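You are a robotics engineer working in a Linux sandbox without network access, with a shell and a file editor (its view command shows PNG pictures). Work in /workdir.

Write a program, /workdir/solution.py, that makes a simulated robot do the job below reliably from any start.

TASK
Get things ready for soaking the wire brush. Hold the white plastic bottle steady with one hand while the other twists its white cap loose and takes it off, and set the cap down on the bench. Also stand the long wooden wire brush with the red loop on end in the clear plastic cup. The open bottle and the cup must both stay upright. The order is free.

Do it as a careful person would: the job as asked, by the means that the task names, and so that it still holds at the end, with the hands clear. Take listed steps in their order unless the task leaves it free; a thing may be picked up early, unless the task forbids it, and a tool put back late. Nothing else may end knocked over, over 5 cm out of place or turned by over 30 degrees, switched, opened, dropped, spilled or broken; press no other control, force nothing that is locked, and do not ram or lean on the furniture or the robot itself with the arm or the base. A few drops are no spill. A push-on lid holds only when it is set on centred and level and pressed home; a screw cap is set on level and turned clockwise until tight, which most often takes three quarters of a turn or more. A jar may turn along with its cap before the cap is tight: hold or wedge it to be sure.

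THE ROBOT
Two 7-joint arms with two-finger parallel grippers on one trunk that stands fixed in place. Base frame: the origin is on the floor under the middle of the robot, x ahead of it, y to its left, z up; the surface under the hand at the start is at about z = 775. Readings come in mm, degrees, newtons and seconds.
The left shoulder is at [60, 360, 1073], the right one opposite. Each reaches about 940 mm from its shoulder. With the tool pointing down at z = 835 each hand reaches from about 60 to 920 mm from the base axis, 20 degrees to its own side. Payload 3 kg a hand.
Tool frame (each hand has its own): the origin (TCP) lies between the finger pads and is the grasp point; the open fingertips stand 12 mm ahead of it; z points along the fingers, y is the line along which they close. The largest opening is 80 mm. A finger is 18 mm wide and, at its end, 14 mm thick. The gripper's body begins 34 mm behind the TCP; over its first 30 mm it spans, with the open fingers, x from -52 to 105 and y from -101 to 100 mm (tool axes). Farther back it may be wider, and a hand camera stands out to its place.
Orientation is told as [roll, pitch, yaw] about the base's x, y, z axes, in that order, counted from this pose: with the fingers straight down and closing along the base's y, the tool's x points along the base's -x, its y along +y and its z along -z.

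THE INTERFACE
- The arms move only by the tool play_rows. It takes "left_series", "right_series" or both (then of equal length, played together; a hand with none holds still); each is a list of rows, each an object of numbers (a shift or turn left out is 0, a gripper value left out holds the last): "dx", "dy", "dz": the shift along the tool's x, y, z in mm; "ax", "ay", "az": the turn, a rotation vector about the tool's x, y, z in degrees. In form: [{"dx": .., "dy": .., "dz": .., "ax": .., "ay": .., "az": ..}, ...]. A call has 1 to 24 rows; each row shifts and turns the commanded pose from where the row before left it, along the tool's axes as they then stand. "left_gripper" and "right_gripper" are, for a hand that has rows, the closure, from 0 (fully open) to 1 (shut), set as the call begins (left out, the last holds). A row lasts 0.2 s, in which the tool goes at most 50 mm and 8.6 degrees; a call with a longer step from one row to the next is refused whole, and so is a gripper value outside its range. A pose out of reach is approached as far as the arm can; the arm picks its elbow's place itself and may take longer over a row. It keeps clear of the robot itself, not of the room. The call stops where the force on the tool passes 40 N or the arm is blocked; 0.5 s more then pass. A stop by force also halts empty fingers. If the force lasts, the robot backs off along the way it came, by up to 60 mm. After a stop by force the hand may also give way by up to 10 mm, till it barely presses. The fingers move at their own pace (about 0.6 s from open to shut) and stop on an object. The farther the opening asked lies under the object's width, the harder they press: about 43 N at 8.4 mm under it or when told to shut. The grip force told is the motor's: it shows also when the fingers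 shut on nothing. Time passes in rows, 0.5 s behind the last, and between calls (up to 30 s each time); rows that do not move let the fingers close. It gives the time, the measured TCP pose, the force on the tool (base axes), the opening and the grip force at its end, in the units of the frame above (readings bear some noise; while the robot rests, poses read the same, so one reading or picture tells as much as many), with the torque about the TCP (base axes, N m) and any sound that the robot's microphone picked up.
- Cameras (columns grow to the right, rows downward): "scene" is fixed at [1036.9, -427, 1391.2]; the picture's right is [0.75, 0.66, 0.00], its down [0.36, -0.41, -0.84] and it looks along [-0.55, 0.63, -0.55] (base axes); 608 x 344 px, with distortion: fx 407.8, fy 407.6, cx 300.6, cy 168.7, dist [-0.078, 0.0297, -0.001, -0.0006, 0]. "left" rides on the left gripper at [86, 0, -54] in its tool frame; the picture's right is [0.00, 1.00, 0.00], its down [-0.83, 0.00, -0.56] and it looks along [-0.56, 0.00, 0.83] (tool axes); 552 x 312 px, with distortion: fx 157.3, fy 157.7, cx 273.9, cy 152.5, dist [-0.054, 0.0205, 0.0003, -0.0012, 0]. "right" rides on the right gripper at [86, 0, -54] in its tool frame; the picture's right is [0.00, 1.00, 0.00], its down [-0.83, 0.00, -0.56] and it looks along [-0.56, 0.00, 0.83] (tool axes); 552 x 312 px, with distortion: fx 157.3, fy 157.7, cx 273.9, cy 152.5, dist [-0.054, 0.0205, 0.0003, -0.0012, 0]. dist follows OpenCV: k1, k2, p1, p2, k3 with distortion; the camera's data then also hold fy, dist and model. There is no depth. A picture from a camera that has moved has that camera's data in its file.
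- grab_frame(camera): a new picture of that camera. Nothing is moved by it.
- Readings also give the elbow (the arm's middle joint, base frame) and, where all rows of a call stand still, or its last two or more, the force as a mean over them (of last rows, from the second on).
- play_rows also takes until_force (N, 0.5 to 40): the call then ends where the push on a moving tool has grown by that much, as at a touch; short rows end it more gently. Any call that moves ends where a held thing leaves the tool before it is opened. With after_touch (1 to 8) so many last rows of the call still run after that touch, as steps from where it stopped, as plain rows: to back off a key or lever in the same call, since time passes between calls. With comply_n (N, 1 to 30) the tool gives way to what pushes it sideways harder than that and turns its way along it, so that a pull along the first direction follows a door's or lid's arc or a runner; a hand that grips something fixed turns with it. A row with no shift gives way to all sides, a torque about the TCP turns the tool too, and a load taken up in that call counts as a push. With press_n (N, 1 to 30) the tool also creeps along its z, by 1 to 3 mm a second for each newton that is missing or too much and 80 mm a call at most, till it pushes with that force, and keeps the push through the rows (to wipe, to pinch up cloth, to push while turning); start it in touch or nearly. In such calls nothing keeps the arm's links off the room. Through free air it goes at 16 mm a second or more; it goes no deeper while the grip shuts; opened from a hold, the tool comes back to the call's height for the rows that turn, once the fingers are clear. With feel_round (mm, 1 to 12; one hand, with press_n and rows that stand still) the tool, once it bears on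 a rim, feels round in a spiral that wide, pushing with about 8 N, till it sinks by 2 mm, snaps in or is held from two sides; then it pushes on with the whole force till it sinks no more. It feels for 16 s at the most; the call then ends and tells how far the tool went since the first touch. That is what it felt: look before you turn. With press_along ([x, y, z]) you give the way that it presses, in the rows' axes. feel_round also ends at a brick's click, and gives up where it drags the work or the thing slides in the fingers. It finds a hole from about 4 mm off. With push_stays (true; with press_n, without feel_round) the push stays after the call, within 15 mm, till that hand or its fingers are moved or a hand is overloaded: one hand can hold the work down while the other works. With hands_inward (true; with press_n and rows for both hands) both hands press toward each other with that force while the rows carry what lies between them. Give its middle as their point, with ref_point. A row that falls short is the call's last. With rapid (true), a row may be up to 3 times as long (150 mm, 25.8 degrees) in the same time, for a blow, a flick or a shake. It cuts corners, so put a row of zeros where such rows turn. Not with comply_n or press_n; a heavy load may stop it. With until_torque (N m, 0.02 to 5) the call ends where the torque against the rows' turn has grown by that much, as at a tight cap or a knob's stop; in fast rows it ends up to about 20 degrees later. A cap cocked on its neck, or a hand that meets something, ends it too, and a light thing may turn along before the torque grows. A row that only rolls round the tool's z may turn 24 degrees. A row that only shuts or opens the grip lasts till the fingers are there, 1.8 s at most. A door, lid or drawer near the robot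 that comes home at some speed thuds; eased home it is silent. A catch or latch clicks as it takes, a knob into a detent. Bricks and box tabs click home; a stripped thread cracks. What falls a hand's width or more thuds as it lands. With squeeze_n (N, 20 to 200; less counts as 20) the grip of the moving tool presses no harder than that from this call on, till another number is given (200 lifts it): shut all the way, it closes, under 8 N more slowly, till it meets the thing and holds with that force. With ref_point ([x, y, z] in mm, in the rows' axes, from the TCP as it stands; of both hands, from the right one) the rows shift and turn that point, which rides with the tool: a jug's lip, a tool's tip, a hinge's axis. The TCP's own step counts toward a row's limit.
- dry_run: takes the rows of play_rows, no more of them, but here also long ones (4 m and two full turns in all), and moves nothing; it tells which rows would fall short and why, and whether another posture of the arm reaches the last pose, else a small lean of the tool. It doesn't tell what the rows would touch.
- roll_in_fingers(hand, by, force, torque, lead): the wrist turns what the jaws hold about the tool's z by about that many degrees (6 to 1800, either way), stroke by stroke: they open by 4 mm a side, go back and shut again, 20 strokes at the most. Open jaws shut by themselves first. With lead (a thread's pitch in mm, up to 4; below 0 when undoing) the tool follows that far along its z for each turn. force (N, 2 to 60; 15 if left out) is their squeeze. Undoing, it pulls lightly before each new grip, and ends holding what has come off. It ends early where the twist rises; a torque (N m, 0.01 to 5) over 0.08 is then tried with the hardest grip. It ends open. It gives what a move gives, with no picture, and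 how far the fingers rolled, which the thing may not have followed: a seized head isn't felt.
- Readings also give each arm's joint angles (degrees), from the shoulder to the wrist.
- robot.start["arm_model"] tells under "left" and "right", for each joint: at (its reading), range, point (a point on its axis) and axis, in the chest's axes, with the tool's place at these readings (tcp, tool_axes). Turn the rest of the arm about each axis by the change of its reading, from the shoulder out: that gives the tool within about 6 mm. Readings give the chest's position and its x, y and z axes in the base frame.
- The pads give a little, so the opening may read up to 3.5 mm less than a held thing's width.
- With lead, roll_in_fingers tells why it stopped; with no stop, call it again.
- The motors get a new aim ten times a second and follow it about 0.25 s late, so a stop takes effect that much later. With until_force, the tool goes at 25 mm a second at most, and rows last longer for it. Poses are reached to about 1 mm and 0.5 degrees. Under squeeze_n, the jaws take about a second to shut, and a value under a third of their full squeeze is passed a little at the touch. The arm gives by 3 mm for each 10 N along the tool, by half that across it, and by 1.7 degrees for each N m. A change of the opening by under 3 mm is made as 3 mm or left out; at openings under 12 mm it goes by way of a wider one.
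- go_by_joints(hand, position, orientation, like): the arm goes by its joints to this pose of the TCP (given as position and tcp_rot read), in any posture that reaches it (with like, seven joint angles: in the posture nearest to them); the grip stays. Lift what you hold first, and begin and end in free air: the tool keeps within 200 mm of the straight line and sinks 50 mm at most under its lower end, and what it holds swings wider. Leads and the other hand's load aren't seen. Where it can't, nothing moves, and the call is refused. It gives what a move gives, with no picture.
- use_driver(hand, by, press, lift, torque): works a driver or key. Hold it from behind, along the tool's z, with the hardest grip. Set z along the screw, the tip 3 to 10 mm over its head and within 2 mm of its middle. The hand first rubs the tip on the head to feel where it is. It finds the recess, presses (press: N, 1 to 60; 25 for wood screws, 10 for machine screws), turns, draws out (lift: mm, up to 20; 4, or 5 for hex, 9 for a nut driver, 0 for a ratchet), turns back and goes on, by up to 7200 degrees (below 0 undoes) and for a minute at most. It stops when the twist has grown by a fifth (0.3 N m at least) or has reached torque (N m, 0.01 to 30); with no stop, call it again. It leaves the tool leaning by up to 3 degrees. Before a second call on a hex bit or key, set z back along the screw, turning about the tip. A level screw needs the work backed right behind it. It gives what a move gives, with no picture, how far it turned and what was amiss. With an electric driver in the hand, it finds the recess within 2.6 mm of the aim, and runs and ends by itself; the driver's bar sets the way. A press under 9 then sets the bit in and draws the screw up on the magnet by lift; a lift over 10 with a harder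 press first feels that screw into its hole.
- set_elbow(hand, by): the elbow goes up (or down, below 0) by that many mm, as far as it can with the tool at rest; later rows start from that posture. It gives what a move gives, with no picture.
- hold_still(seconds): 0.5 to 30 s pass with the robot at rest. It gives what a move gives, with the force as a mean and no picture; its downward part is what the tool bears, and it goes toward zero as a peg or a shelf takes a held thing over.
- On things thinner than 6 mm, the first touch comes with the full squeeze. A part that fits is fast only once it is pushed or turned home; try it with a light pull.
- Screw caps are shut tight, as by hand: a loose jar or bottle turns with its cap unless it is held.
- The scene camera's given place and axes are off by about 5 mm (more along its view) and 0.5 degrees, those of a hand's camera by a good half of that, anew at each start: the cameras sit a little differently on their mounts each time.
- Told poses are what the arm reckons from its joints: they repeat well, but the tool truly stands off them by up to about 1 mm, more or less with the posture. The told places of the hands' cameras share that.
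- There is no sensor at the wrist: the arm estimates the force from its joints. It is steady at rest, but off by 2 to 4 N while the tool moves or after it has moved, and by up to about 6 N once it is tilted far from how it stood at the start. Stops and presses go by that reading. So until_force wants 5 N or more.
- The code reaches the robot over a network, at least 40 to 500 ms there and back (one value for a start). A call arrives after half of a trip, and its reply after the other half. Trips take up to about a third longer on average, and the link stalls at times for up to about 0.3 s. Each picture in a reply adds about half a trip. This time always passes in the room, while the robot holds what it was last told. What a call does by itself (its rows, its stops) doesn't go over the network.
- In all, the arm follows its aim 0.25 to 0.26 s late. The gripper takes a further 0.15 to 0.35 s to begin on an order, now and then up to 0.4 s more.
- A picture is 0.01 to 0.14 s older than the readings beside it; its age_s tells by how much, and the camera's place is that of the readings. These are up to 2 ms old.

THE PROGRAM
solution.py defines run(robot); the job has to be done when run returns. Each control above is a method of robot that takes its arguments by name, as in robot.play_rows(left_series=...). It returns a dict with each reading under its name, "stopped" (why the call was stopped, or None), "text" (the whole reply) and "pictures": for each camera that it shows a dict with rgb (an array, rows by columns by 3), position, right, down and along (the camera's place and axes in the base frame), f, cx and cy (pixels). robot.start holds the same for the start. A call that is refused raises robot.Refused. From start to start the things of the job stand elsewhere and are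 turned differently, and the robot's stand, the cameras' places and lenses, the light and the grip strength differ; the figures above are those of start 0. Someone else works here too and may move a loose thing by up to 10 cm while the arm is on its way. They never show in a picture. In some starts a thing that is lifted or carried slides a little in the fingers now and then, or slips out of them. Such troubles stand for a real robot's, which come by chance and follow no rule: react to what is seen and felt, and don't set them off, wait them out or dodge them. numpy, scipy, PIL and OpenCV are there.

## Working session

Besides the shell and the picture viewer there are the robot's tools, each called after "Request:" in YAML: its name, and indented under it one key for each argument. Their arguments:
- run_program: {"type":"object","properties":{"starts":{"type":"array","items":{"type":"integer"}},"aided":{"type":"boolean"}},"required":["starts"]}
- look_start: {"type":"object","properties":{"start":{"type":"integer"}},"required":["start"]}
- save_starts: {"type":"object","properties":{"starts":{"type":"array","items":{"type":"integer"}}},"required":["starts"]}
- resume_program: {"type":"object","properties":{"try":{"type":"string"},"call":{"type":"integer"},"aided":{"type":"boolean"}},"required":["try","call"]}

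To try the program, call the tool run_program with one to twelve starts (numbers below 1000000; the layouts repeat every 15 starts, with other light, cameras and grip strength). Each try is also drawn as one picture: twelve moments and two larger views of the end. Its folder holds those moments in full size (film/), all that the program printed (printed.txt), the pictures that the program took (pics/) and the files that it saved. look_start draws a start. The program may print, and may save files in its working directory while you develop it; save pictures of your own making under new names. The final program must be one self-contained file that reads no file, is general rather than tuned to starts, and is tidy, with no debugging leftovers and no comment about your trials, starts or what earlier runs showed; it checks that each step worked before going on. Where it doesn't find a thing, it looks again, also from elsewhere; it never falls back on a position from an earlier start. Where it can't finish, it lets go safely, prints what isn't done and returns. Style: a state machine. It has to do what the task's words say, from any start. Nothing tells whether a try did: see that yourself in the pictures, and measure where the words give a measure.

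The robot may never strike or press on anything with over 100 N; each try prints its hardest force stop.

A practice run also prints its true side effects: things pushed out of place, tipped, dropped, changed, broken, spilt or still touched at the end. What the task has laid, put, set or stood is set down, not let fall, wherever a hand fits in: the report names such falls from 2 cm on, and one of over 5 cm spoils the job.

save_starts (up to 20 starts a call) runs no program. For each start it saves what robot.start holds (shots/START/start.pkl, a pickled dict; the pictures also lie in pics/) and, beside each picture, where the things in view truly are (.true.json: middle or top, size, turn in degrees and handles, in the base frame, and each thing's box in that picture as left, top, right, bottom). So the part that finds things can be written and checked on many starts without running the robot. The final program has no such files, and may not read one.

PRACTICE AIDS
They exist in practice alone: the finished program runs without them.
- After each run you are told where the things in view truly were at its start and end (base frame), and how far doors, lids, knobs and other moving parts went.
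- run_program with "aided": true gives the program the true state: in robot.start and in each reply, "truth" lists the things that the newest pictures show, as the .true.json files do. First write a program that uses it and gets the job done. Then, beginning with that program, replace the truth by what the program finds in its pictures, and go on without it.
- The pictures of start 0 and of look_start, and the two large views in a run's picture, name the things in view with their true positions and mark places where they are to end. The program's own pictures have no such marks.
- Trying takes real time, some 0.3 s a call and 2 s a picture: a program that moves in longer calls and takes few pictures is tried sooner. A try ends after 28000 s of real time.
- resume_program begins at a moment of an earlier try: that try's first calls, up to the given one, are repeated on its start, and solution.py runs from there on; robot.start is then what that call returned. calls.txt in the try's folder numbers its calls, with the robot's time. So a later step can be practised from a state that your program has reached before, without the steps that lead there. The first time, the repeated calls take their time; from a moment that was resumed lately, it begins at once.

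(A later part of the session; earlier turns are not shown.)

```bash
cd /workdir; ls; wc -l src/*.py; cat src/40_brush.py
```

```text
dev
pics
runs
shots
solution.py
src
start0
tmp
   83 src/10_geometry.py
  142 src/20_view.py
   90 src/30_round.py
  100 src/40_brush.py
  197 src/50_room.py
  106 src/60_arm.py
  426 src/65_plan.py
  194 src/70_hand.py
  525 src/80_job.py
 1863 total

# ---------------------------------------------------------------- finding the brush

# The brush's own frame: x runs from its middle to the bristle end, z is up as it lies.
BRUSH_TIP = np.array([104.0, -5.0, 7.0])
STICK_END = np.array([104.0, 1.0, 7.0])
KNOT = np.array([-24.6, 12.1, 15.0])
LABEL = np.array([4.0, 3.4, 13.0])
LOOP = CubicSpline(np.arange(11), [
    (-30.7, 8.8, 15.8), (-45.9, 2.8, 15.8), (-62, 1.5, 15.3), (-74.8, 1.3, 14.2), (-83.3, 1.3, 13.8),
    (-90.2, -2.6, 11.8), (-91, -11.2, 7.5), (-80, -16.6, 4.5), (-64.1, -15.4, 7.3), (-49, -7.9, 14),
    (-29.8, 6.3, 14.9)])
BRUSH_SHAPE = np.vstack([box_points((-104, -6, 1), (104, 8, 13), 16), box_points((45, -21, 1), (95, -6, 13), 25),
                         LOOP(np.arange(11)), KNOT + ring(6, 3, 4)])


def brush_marks():
    """For each colour cue, points on the brush that show it (weight over 0) or don't."""
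    t = np.linspace(0, 10, 41)
    cord, beside = LOOP(t), np.cross(LOOP(t, 1), UP)
    beside *= 6 / np.linalg.norm(beside, axis=1, keepdims=True)
    red = np.vstack([cord, KNOT + ring(3.5, 0, 8)])
    bare = np.vstack([cord + beside, cord - beside, KNOT + ring(10, 0, 12)])
    bare = bare[cKDTree(red[:, :2]).query(bare[:, :2])[0] > 5.5]
    yellow = LABEL + [(x, y, 0) for x in (-7, -3.5, 0, 3.5, 7) for y in (-3.5, 0, 3.5)]
    border = LABEL + np.array([(x, y, 0) for x in (-7, 0, 7) for y in (-8, 8)]
                              + [(x, y, 0) for x in (-12, 12) for y in (-3.5, 0, 3.5)])

    def weighted(inside, outside, share):
        return np.vstack([inside, outside]), share * np.r_[np.full(len(inside), 1 / len(inside)),
                                                           np.full(len(outside), -0.7 / len(outside))]

    return {"red": weighted(red, bare, 0.65), "yellow": weighted(yellow, border, 0.35)}


BRUSH_MARKS = brush_marks()


def brush_scores(views, poses, softness):
    """How well the views show the red loop and the yellow label of a brush at each of these poses."""
    found = seen = 0
    for view, (cue, (points, weights)) in itertools.product(views, BRUSH_MARKS.items()):
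        uv = view.project(points @ poses.R.transpose(0, 2, 1) + poses.p[:, None])
        detail = view.detail(poses.R[0] @ KNOT + poses.p[0])
        picture = blur(getattr(view, cue) * view.open, max(softness * detail, 0.4))
        found = found + detail ** 2 * sample(picture, uv) @ weights
        seen = seen + detail ** 2 * (0.1 + sample(view.open, uv[0])) @ np.maximum(weights, 0)
    return found / seen


def fit_brush(views, guess, pivot, scatter):
    """The brush pose near a guess that the views bear out best, and its score.

    scatter is how far it may be off, as shifts along and turns about its axes through pivot.
    """
    random = np.random.default_rng(0)
    scatter = np.array(scatter, float)
    mean, shape = np.zeros(6), np.eye(6)
    for softness in (3, 3, 2, 2, 1.5, 1, 0.5, 0.5, 0, 0, 0, 0):
        tries = mean + np.vstack([np.zeros(6), random.normal(size=(900, 6))]) @ shape.T
        R = guess.R @ Rotation.from_rotvec(tries[:, 3:] * scatter[3:], degrees=True).as_matrix()
        p = place(guess, pivot + tries[:, :3] * scatter[:3]) - R @ pivot
        scores = brush_scores(views, Pose(p, R), softness)
        order = np.argsort(0.004 * scores.max() * (tries ** 2).sum(1) - scores)[:50]
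        mean = tries[order].mean(0)
        shape = np.linalg.cholesky(0.7 * np.cov(tries[order].T) + 0.3 * shape @ shape.T)
    return Pose(p[order[0]], R[order[0]]), scores[order[0]]


def find_brush(views, room):
    """The best pose of the brush lying on the bench, and its score."""
    step, pivot = 3.0, np.array([-40.0, 0, 13])
    cells = square_grid(BENCH_MIDDLE + pivot[2] * UP, BENCH_SPAN + 60, step)
    size = int(round(np.sqrt(len(cells))))
    plans = {cue: blur(mean_cue(views, cue, cells).reshape(size, size), 0.7) for cue in BRUSH_MARKS}
    yaws = np.arange(0, 360, 6)
    scores = np.zeros((len(yaws), size, size), np.float32)
    for (i, yaw), (cue, (points, weights)) in itertools.product(enumerate(yaws), BRUSH_MARKS.items()):
        pattern = np.zeros((45, 45), np.float32)
        spots = np.round((points - pivot) @ turn("z", yaw).T / step).astype(int) + 22
        np.add.at(pattern, (spots[:, 0], spots[:, 1]), weights)
        scores[i] += cv2.filter2D(plans[cue], -1, pattern, borderType=cv2.BORDER_CONSTANT)
    best_yaw = yaws[scores.argmax(0).ravel()]
    lying_low = np.all([room.top(cells + along * heading(best_yaw)) < BENCH + 50 for along in (-40, 40, 110)], 0)
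    fits = []
    for i in peaks(cells, scores.max(0).ravel() * lying_low, 3, 30):
        R = turn("z", best_yaw[i])
        fits.append(fit_brush(views, Pose(cells[i] - R @ pivot, R), pivot, (4, 4, 0, 0, 0, 5)))
    return max(fits, key=lambda fit: fit[1])


def find_brush_in(views, cup):
    """The best pose of the brush standing on its bristle end in the cup, against the rim, and its score."""
    angles = np.array(list(itertools.product(range(0, 360, 10), (9, 13, 17, 21, 25), range(0, 360, 30))))
    lean_to, lean, spin = angles.T
    R = turn("z", lean_to) @ turn("y", 90 + lean) @ turn("x", spin)
    tips = cup + 3 * UP + (30 - 107 * np.tan(np.radians(lean)))[:, None] * heading(lean_to)
    p = tips - R @ STICK_END
    best = peaks(R @ KNOT + p, brush_scores(views, Pose(p, R), 4), 3, 15)
    return max((fit_brush(views, Pose(p[i], R[i]), KNOT, (3, 3, 3, 12, 3, 3)) for i in best), key=lambda fit: fit[1])
```

```bash
cd /workdir; cat src/80_job.py
```

```text
# ---------------------------------------------------------------- the job

class State(Enum):
    PREPARE = auto()
    SURVEY = auto()
    CHOOSE = auto()
    MOVE_BOTTLE = auto()
    HOLD_BOTTLE = auto()
    UNSCREW = auto()
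    RELEASE_BOTTLE = auto()
    SET_CAP_DOWN = auto()
    TAKE_CAP = auto()
    PUSH_BRUSH = auto()
    DRAG_BRUSH = auto()
    TAKE_BRUSH = auto()
    PASS_BRUSH = auto()
    STAND_BRUSH = auto()
    LAY_BRUSH_DOWN = auto()
    RETURN_BOTTLE = auto()
    BACK_OFF = auto()
    CLEAR_HANDS = auto()
    FINISH = auto()


class Job:
    """The state machine. Each state is the method of its name and returns the next state.

    Every piece of work ends by clearing the hands and surveying the bench, whether it went well
    or not, and the next piece is chosen from what the survey shows.
    """

    # rounds of (distance to the side, height, distances ahead) from which each hand looks over the bench
    LOOKOUTS = ((110, 1090, (380, 560, 740)), (10, 1130, (300, 470, 650)), (260, 1110, (340, 560, 760)))
    BRUSH_SEEN, BRUSH_SEEN_CLOSE = 0.14, 0.35
    WATCHED_LEG = 30.0
    BOTTLE_LEEWAY = 40.0
    MOST_STROKES, THREAD_LEAD, SHORTEST_THREAD = 14, 3.0, 270.0
    QUICK_TRIES, MOST_TRIES, MOST_SETBACKS = 3, 7, 40

    def __init__(self, robot):
        link = Link(robot)
        self.hands = {side: Hand(link, side) for side in SIDE}
        self.arms = [hand.arm for hand in self.hands.values()]
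        self.scene = self.chosen = self.plan = self.holder = None
        self.cap_off = self.cap_set_down = self.bottle_moved = False
        self.cap_turned = 0.0
        self.visits, self.failures = Counter(), Counter()

    def run(self):
        state, setbacks = State.PREPARE, 0
        while state is not None:
            self.visits[state] += 1
            try:
                state = getattr(self, state.name.lower())()
            except Setback as setback:
                print(f"{state.name}: {setback}")
                self.failures[self.chosen] += 1
                setbacks += 1
                if setbacks >= self.MOST_SETBACKS:
                    state = State.FINISH
                else:
                    state = State.BACK_OFF if self.failures[self.chosen] <= self.QUICK_TRIES else State.CLEAR_HANDS

    # ---- helpers

    def other(self, hand):
        return next(each for each in self.hands.values() if each is not hand)

    def carrier(self, name):
        return next((hand for hand in self.hands.values() if hand.load == name), None)

    def bottle_shape(self):
        return OPEN_BOTTLE if self.cap_off else BOTTLE

    def look(self, hand):
        view = hand.look()
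        view.hide(self.other(hand).spheres)
        return view

    def look_round(self):
        return [self.look(hand) for hand in self.hands.values()]

    def expect_in_place(self, views, needed=None):
        """Make sure that the bottle and the cup show nowhere but where they were, and that the needed one does."""
        scene = self.scene
        for thing, foot, beside in ((self.bottle_shape(), scene.bottle, scene.cup), (CUP, scene.cup, scene.bottle)):
            if foot is None:
                continue
            there = find_round(views, thing, scene.room.free_feet(foot, 120, beside))
            to_beat = max(score_near(views, thing, foot) + 0.12, thing.enough + 0.06)
            if there is not None and score_near(views, thing, there) > to_beat:
                self.scene = scene.changed(**{thing.name: there})
                raise Setback(f"the {thing.name} is {distance(there, foot):.0f} mm from where it was")
            if thing.name == needed and not shows_round(views, thing, foot):
                self.scene = scene.changed(**{thing.name: None})
                raise Setback(f"the {thing.name} isn't seen where it was")

    def creep(self, hand, goal, needed=None):
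        """Go to a pose: among the things gently and in short legs, with a look after each. Give the last views."""
        start = hand.pose
        shares = np.linspace(0, 1, 2 + int(np.linalg.norm(goal.p - start.p) / self.WATCHED_LEG))[1:]
        poses = [between(start, goal, share) for share in shares]
        high = list(itertools.takewhile(lambda pose: hand.lowest_at(pose) > OVER_ALL_THINGS, poses))
        hand.way_out.append(start)
        for pose in poses[max(len(high) - 1, 0):]:
            hand.move(pose, step=20, gently=hand.lowest_at(pose) <= OVER_ALL_THINGS)
            views = self.look_round()
            self.expect_in_place(views, needed)
        return views

    def enter(self, route):
        """Bring a hand to its route's gate; give the hand, and the route with the postures that the arm will take."""
        hand = self.hands[route.arm.side]
        hand.enter(route)
        if route.lead:
            route = next(find_routes(self.scene, [hand.arm], [(0, route.poses)], route.opening, posture=hand.posture),
                         None)
            if route is None:
                raise Setback(f"the {hand.side} arm has come to a posture that leaves it no room")
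        return hand, route

    def come_near(self, route, target, needed=None):
        """Bring a hand to the first pose past its route's gate, watched by the other; give it and both views."""
        hand, route = self.enter(route)
        watcher = self.other(hand)
        shapes = [route.arm.spheres(posture, route.opening) for posture in route.postures]
        if hand.load == "brush":
            shapes[0] = np.vstack([shapes[0], as_spheres(place(compose(hand.pose, hand.grip), BRUSH_SHAPE))])
        watch = next(watch_routes(self.scene, watcher.arm, watcher.pose, watcher.posture, target, shapes), None)
        watcher.open(80)
        if watch is not None:
            watcher.advance(watch.poses[-1], step=30)
        return hand, self.creep(hand, route.poses[1], needed)

    def follow_bottle(self, views, poses):
        """See the bottle again, and give these poses put right; a slight difference is met half way."""
        shift = refine_round(views, self.bottle_shape(), self.scene.bottle)[0] - self.scene.bottle
        shift = shift / 2 if np.linalg.norm(shift) < 5 else shift
        self.scene.bottle = self.scene.bottle + shift
        return [shifted(pose, shift) for pose in poses]

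    def come_near_bottle(self):
        """Come near the bottle; give the hand and the plan's further poses put right."""
        hand, views = self.come_near(self.plan, self.scene.bottle + 90 * UP, "bottle")
        return hand, self.follow_bottle(views, self.plan.poses[2:])

    def follow_brush(self, views, poses):
        """See the lying brush again, and give these poses put right by as much as it lies off."""
        before = self.scene.brush
        brush, score = fit_brush(views, before, KNOT, (3, 3, 0, 0, 0, 2.5))
        righted = [compose(compose(brush, inverse(before)), pose) for pose in poses]
        if score < self.BRUSH_SEEN_CLOSE or distance(righted[0].p, poses[0].p) > 10:
            raise Setback("the brush isn't seen where it was")
        self.scene.brush = brush
        return righted

    def come_over_brush(self):
        """Come down to just over the lying brush; give the hand and the plan's further poses put right."""
        hand, _ = self.come_near(self.plan, place(self.scene.brush, KNOT))
        poses = self.plan.poses[2:]
        for height in (100, 25):
            poses = self.follow_brush(self.creep(hand, raised(poses[0], height)), poses)
        return hand, poses

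    def straddle_brush(self, hand, grasp):
        """Lower the open fingers round the brush, and give its pose in the tool frame."""
        hand.move(raised(grasp, 20), gently=True)
        if hand.feel_to(grasp, 8) > 4:
            raise Setback("the fingers met something above the bench")
        self.follow_brush(self.look_round(), [grasp])
        return compose(inverse(hand.pose), self.scene.brush)

    def see_brush_in(self, hand, views):
        """Measure how the brush lies in a hand, and tell by what angle that differs from the belief."""
        hand.expect_grip("brush")
        believed = compose(hand.pose, hand.grip)
        brush, score = fit_brush(views, believed, inverse(hand.grip).p, (3, 1.5, 2, 4, 9, 5))
        if score < self.BRUSH_SEEN_CLOSE:
            raise Setback(f"the brush isn't seen in the {hand.side} hand")
        hand.grip = compose(inverse(hand.pose), brush)
        return np.degrees(np.arccos(min(brush.R[:, 0] @ believed.R[:, 0], 1)))

    # ---- looking and choosing

    def prepare(self):
        for hand in self.hands.values():
            hand.open(80)
            first = hand.look()
            hand.park()
            hand.mount_error += find_mount_error([first, hand.look()])
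        return State.SURVEY

    def survey(self):
        before, views = self.scene, []
        for aside, height, aheads in self.LOOKOUTS:
            for side, hand in self.hands.items():
                hand = self.other(hand) if hand.load else hand
                hand.open(80)
                for ahead in aheads:
                    lookout = Pose(np.array([ahead, SIDE[side] * aside, height], float), DOWN)
                    hand.move(hand.arm.gate(lookout, height), step=30)
                    views.append(self.look(hand))
                hand.park()
            self.scene = self.read_bench(views)
            if not self.missing():
                break
        if before is not None and self.scene.differs_from(before):
            self.failures.clear()
        self.scene.bottle_home = before.bottle_home if self.bottle_moved else self.scene.bottle
        return State.CHOOSE

    def read_bench(self, views):
        room = Room(views)
        scene, before = Scene(room), self.scene or Scene(room)
        scene.bottle = find_round(views, self.bottle_shape(), room.free_feet(), before.bottle)
        scene.cup = find_round(views, CUP, room.free_feet(beside=scene.bottle), before.cup)
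        if self.cap_off and not self.carrier("cap"):
            scene.cap = find_round(views, CAP, room.free_feet(beside=scene.bottle))
        if not self.carrier("brush"):
            scene.brush_in_cup = scene.cup is not None and loop_shows_over(views, scene.cup)
            if not scene.brush_in_cup:
                brush, score = find_brush(views, room)
                scene.brush = brush if score > self.BRUSH_SEEN else None
        room.finish(scene.blocks())
        return scene

    def missing(self):
        scene = self.scene
        found = {"bottle": scene.bottle is not None, "cup": scene.cup is not None,
                 "cap": scene.cap is not None or not self.cap_off or self.carrier("cap"),
                 "brush": scene.brush is not None or scene.brush_in_cup or self.carrier("brush")}
        return [name for name in found if not found[name]]

    def choose(self):
        """Go on with the first thing to do that has a plan; each failure moves on to the next best plan."""
        for state, plans in self.things_to_do():
            if self.visits[state] < self.MOST_TRIES:
                best = list(itertools.islice(plans, self.failures[state] + 1))
                if best:
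                    self.chosen, self.plan = state, best[self.failures[state] % len(best)]
                    return state
        return State.FINISH if all(hand.parked for hand in self.hands.values()) else State.CLEAR_HANDS

    def things_to_do(self):
        """Yield the states that would bring the job on, each with its plans, the preferred first."""
        scene, arms = self.scene, self.arms
        if hand := self.carrier("cap"):
            yield State.SET_CAP_DOWN, cap_routes(scene, hand.arm, hand.pose, hand.posture)
            return
        if hand := self.carrier("brush"):
            yield from self.things_to_do_with_brush(hand)
            return
        if scene.bottle is not None and not self.cap_off:
            yield State.HOLD_BOTTLE, hold_routes(scene, arms, 10)
            yield State.MOVE_BOTTLE, room_making_routes(scene, arms, hold_routes)
            yield State.HOLD_BOTTLE, hold_routes(scene, arms, 4)
        if scene.cap is not None and not self.cap_set_down:
            yield State.TAKE_CAP, cap_taking_routes(scene, arms)
        if scene.brush is not None and scene.cup is not None and self.visits[State.STAND_BRUSH] < self.MOST_TRIES:
            yield from self.ways_to_get_brush()
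        if scene.bottle is not None and distance(scene.bottle, scene.bottle_home) > self.BOTTLE_LEEWAY:
            yield State.RETURN_BOTTLE, homing_routes(scene, arms)

    def ways_to_get_brush(self):
        """With room to spare first; then after putting the cap or the bottle out of the way; then in a tight spot."""
        scene, arms = self.scene, self.arms
        for least in (14, 9, 5):
            yield State.TAKE_BRUSH, take_routes(scene, arms, least)
            yield State.PUSH_BRUSH, push_routes(scene, arms, least, take_routes)
            if least < 14:
                yield State.DRAG_BRUSH, drag_routes(scene, arms, least)
                if scene.cap is not None and any(brush_routes(scene.changed(cap=None), arms, least)):
                    yield State.TAKE_CAP, cap_taking_routes(scene, arms)
                if scene.bottle is not None and any(brush_routes(scene.changed(bottle=None), arms, least)):
                    yield State.MOVE_BOTTLE, room_making_routes(scene, arms, lambda *at: brush_routes(*at[:2], least))
        yield State.PUSH_BRUSH, push_routes(scene, arms, 5, pinch_routes)

    def things_to_do_with_brush(self, hand):
        """Carry it low from where it is; once the hand is parked and the bench surveyed, it may also be swung."""
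        scene, taker, start = self.scene, self.other(hand), (hand.pose, hand.posture)
        if scene.cup is not None and self.failures[State.STAND_BRUSH] + self.failures[State.PASS_BRUSH] < 4:
            for start, least in itertools.product((start, ()) if hand.parked else (start,), (14, 10, 7)):
                yield State.STAND_BRUSH, stand_routes(scene, hand.arm, hand.grip, least, *start)
                yield State.PASS_BRUSH, pass_plans(scene, hand.arm, taker.arm, hand.grip, least, *start)
        if hand.parked:
            yield State.LAY_BRUSH_DOWN, lay_routes(scene, hand.arm, hand.grip)

    # ---- the bottle

    def move_bottle(self):
        hand, (take, put, over) = self.come_near_bottle()
        self.creep(hand, take, "bottle")
        hand.shut_on("bottle's top")
        self.bottle_moved = True
        try:
            for pose in (take, put):
                hand.move(raised(pose, 8), step=6)
                hand.expect_grip("bottle's top")
        finally:
            hand.feel_to(Pose(at_height(hand.pose.p, take.p[2] - 3), take.R), 8)
            hand.let_go(CAP_OPENING)
            hand.way_out = [Pose(at_height(hand.pose.p, over.p[2]), over.R)]
        return State.CLEAR_HANDS

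    def return_bottle(self):
        return self.move_bottle()

    def hold_bottle(self):
        hand, poses = self.come_near_bottle()
        for pose in poses:
            self.creep(hand, pose, "bottle")
        self.holder = hand
        hand.shut_on("bottle")
        self.scene.bottle = at_height(hand.pose.p + (HOLD_SHORT + 2) * heading(yaw_of(hand.pose)), BENCH)
        return State.UNSCREW

    def unscrew(self):
        """Twist stroke by stroke; once the cap may be free, try after each whether it lifts off."""
        hand, held = self.other(self.holder), self.holder.pose
        route = next(twist_routes(self.scene, self.arms, self.plan), None)
        if route is None:
            raise Setback("there is no room to twist the cap")
        hand.way_out.clear()
        hand.enter(route)
        hand.advance(route.poses[1], step=20)
        over, begin = self.follow_bottle([self.look(hand)], route.poses[1:3])
        hand.advance(begin, gently=True, via=[over])
        rise = self.THREAD_LEAD * STROKE / 360
        for stroke in range(self.MOST_STROKES):
            hand.shut_on("cap")
            self.holder.expect_grip("bottle")
            stopped = hand.play([{"az": -STROKE / 10, "dz": -rise / 10}] * 10 + [{}])
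            if stopped:
                raise Setback(f"the twist was {stopped}")
            self.cap_turned += STROKE
            turned = hand.pose
            if self.cap_turned > self.SHORTEST_THREAD and hand.feel_to(raised(turned, 18), 9) < 3 and hand.grips("cap"):
                self.holder.expect_grip("bottle")
                self.cap_off, hand.load = True, "cap"
                hand.move(raised(turned, CAP_LIFT), step=10)
                hand.way_out.clear()
                return State.RELEASE_BOTTLE
            hand.open(CAP_OPENING)
            if not self.holder.is_at(held, 2):
                self.holder.move(held, step=2)
            hand.move(raised(begin, min((stroke + 1) * rise, 3)))
        raise Setback("the cap doesn't come off")

    def release_bottle(self):
        hand = self.holder
        hand.open(80)
        hand.leave(keep=1)
        route = next(exit_routes(self.scene, hand.arm, hand.pose, hand.posture, self.other(hand).spheres), None)
        if route is None:
            raise Setback("the hand with the cap has to leave first")
        hand.move(route.poses[-1])
        hand.way_out.clear()
        self.holder = None
        hand.park()
        self.other(hand).expect_grip("cap")
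        return State.CHOOSE

    def set_cap_down(self):
        hand = self.carrier("cap")
        _, over, down = self.plan.poses
        hand.move(over, step=20)
        hand.expect_grip("cap")
        self.creep(hand, raised(down, 10))
        hand.lower_to(raised(down, -10))
        hand.expect_grip("cap")
        if hand.pose.p[2] > down.p[2] + 6:
            raise Setback("the cap met something above the bench")
        hand.let_go(CAP_OPENING)
        self.cap_set_down = True
        hand.move(raised(down, 18), gently=True)
        if not shows_round([self.look(hand)], CAP, at_height(down.p, BENCH), within=11):
            hand.shut_on("cap")
            self.cap_set_down, hand.load = False, "cap"
            raise Setback("the cap clings to the fingers")
        return State.CLEAR_HANDS

    def take_cap(self):
        """Take up a cap that is in the way, or that got to the bench without being set down."""
        hand, _ = self.come_near(self.plan, self.scene.cap)
        take = self.plan.poses[-1]
        views = self.creep(hand, raised(take, 35))
        seen = find_round(views, CAP, square_grid(self.scene.cap, 4, 4))
        if seen is None:
            raise Setback("the cap isn't seen where it was")
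        hand.move(shifted(raised(take, 30), seen - self.scene.cap), gently=True)
        hand.move(shifted(take, seen - self.scene.cap), gently=True)
        hand.shut_on("cap")
        self.scene.cap, self.cap_set_down = None, False
        return self.lift(hand, "cap")

    def lift(self, hand, name):
        """Lift what a hand has gripped, once the watching hand is out of the way."""
        self.other(hand).leave()
        hand.load = name
        hand.leave(keep=1)
        hand.way_out.clear()
        hand.expect_grip(name)
        if name == "brush" and by_loop_end(hand.grip):
            self.see_brush_in(hand, [hand.look()])
        return State.CHOOSE

    # ---- the brush

    def push_brush(self):
        hand, (begin, end) = self.come_over_brush()
        hand.move(begin, gently=True)
        hand.advance(end, gently=True)
        return State.CLEAR_HANDS

    def drag_brush(self):
        hand, (pinch, end, _) = self.come_over_brush()
        self.straddle_brush(hand, pinch)
        try:
            hand.shut_on("brush")
            hand.move(raised(end, 1.5), gently=True, via=[raised(pinch, 1.5)])
        finally:
            hand.let_go(BRUSH_OPENING)
            hand.way_out = [raised(hand.pose, LIFT)]
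        return State.CLEAR_HANDS

    def take_brush(self):
        hand, (grasp,) = self.come_over_brush()
        hand.grip = self.straddle_brush(hand, grasp)
        hand.shut_on("brush with its loop" if by_loop_end(hand.grip) else "brush")
        self.scene.brush = None
        self.failures[State.STAND_BRUSH] = self.failures[State.PASS_BRUSH] = 0
        return self.lift(hand, "brush")

    def pass_brush(self):
        offer, take = self.plan
        giver, _ = self.enter(offer)
        taker = self.other(giver)
        _, offered, *way_back = offer.poses
        grasp = compose(inverse(compose(offered, giver.grip)), take.poses[-1])
        giver.move(offered)
        taker.enter(take)
        taker.advance(take.poses[1])
        views, goal = [giver.look()], take.poses[-1]
        for back in (90, 50):
            taker.advance(shifted(goal, -back * goal.R[:, 2]), step=15)
            views.append(taker.look())
            self.see_brush_in(giver, views)
            goal = compose(compose(giver.pose, giver.grip), grasp)
            if angle_between(goal.R, take.poses[-1].R) > 20:
                raise Setback("the brush has turned in the fingers")
        taker.move(shifted(goal, -50 * goal.R[:, 2]), step=10)
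        taker.advance(goal, gently=True)
        taker.shut_on("brush")
        taker.load, taker.grip = "brush", inverse(grasp)
        taker.way_out, giver.way_out = [], way_back[::-1]
        giver.open(BRUSH_OPENING)
        giver.park()
        taker.expect_grip("brush")
        self.see_brush_in(taker, [taker.look()])
        return State.CHOOSE

    def stand_brush(self):
        planned = self.carrier("brush").grip
        hand, _ = self.come_near(self.plan, self.scene.cup + 60 * UP, "cup")
        over, inside, back = self.plan.poses[2:]
        hand.advance(over, step=12)
        views = self.look_round()
        self.expect_in_place(views, "cup")
        if self.see_brush_in(hand, views) > 6:
            raise Setback("the brush has turned in the fingers")
        shift = inside.R @ (place(planned, BRUSH_TIP) - place(hand.grip, BRUSH_TIP))
        hand.move(shifted(over, shift), step=8)
        self.creep(hand, shifted(inside, shift + 18 * UP), "cup")
        hand.feel_to(shifted(inside, shift - 12 * UP))
        self.expect_in_place(self.look_round(), "cup")
        hand.expect_grip("brush")
        hand.let_go(PASS_OPENING)
        hand.way_out = [raised(back, 170)]
        hand.move(shifted(back, shift), step=4)
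        return State.CLEAR_HANDS

    def lay_brush_down(self):
        hand, _ = self.come_near(self.plan, self.plan.poses[-1].p)
        down = self.plan.poses[-1]
        self.creep(hand, raised(down, 40))
        hand.lower_to(raised(down, -15))
        hand.let_go(BRUSH_OPENING)
        return State.CLEAR_HANDS

    # ---- after a piece of work

    def back_off(self):
        """After a setback with a thing in hand, draw back and choose anew without carrying it away."""
        hand = next((hand for hand in self.hands.values() if hand.load and hand.grips(hand.load)), None)
        if hand is None or self.holder is not None:
            return State.CLEAR_HANDS
        other = self.other(hand)
        other.open(other.opening)
        other.park()
        hand.leave()
        return State.CHOOSE

    def clear_hands(self):
        """Take both hands out of the work, the one on the bottle last; what is carried stays held."""
        for hand in sorted(self.hands.values(), key=lambda hand: (hand is self.holder, hand.load is not None)):
            if hand.load is None or not hand.grips(hand.load):
                hand.open(hand.opening)
            hand.park()
        self.holder = None
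        return State.SURVEY

    def finish(self):
        scene = self.scene
        done = {"the bottle is not seen upright": scene and scene.bottle is not None,
                "the cap is not off": self.cap_off,
                "the cap is not seen on the bench": scene and scene.cap is not None,
                "the brush is not in the cup": scene and scene.brush_in_cup}
        left = [text for text in done if not done[text]]
        left += [f"the {hand.load} found no place to be put down" for hand in self.hands.values() if hand.load]
        print("Not done: " + "; ".join(left) if left else "Done.")


def run(robot):
    Job(robot).run()
```

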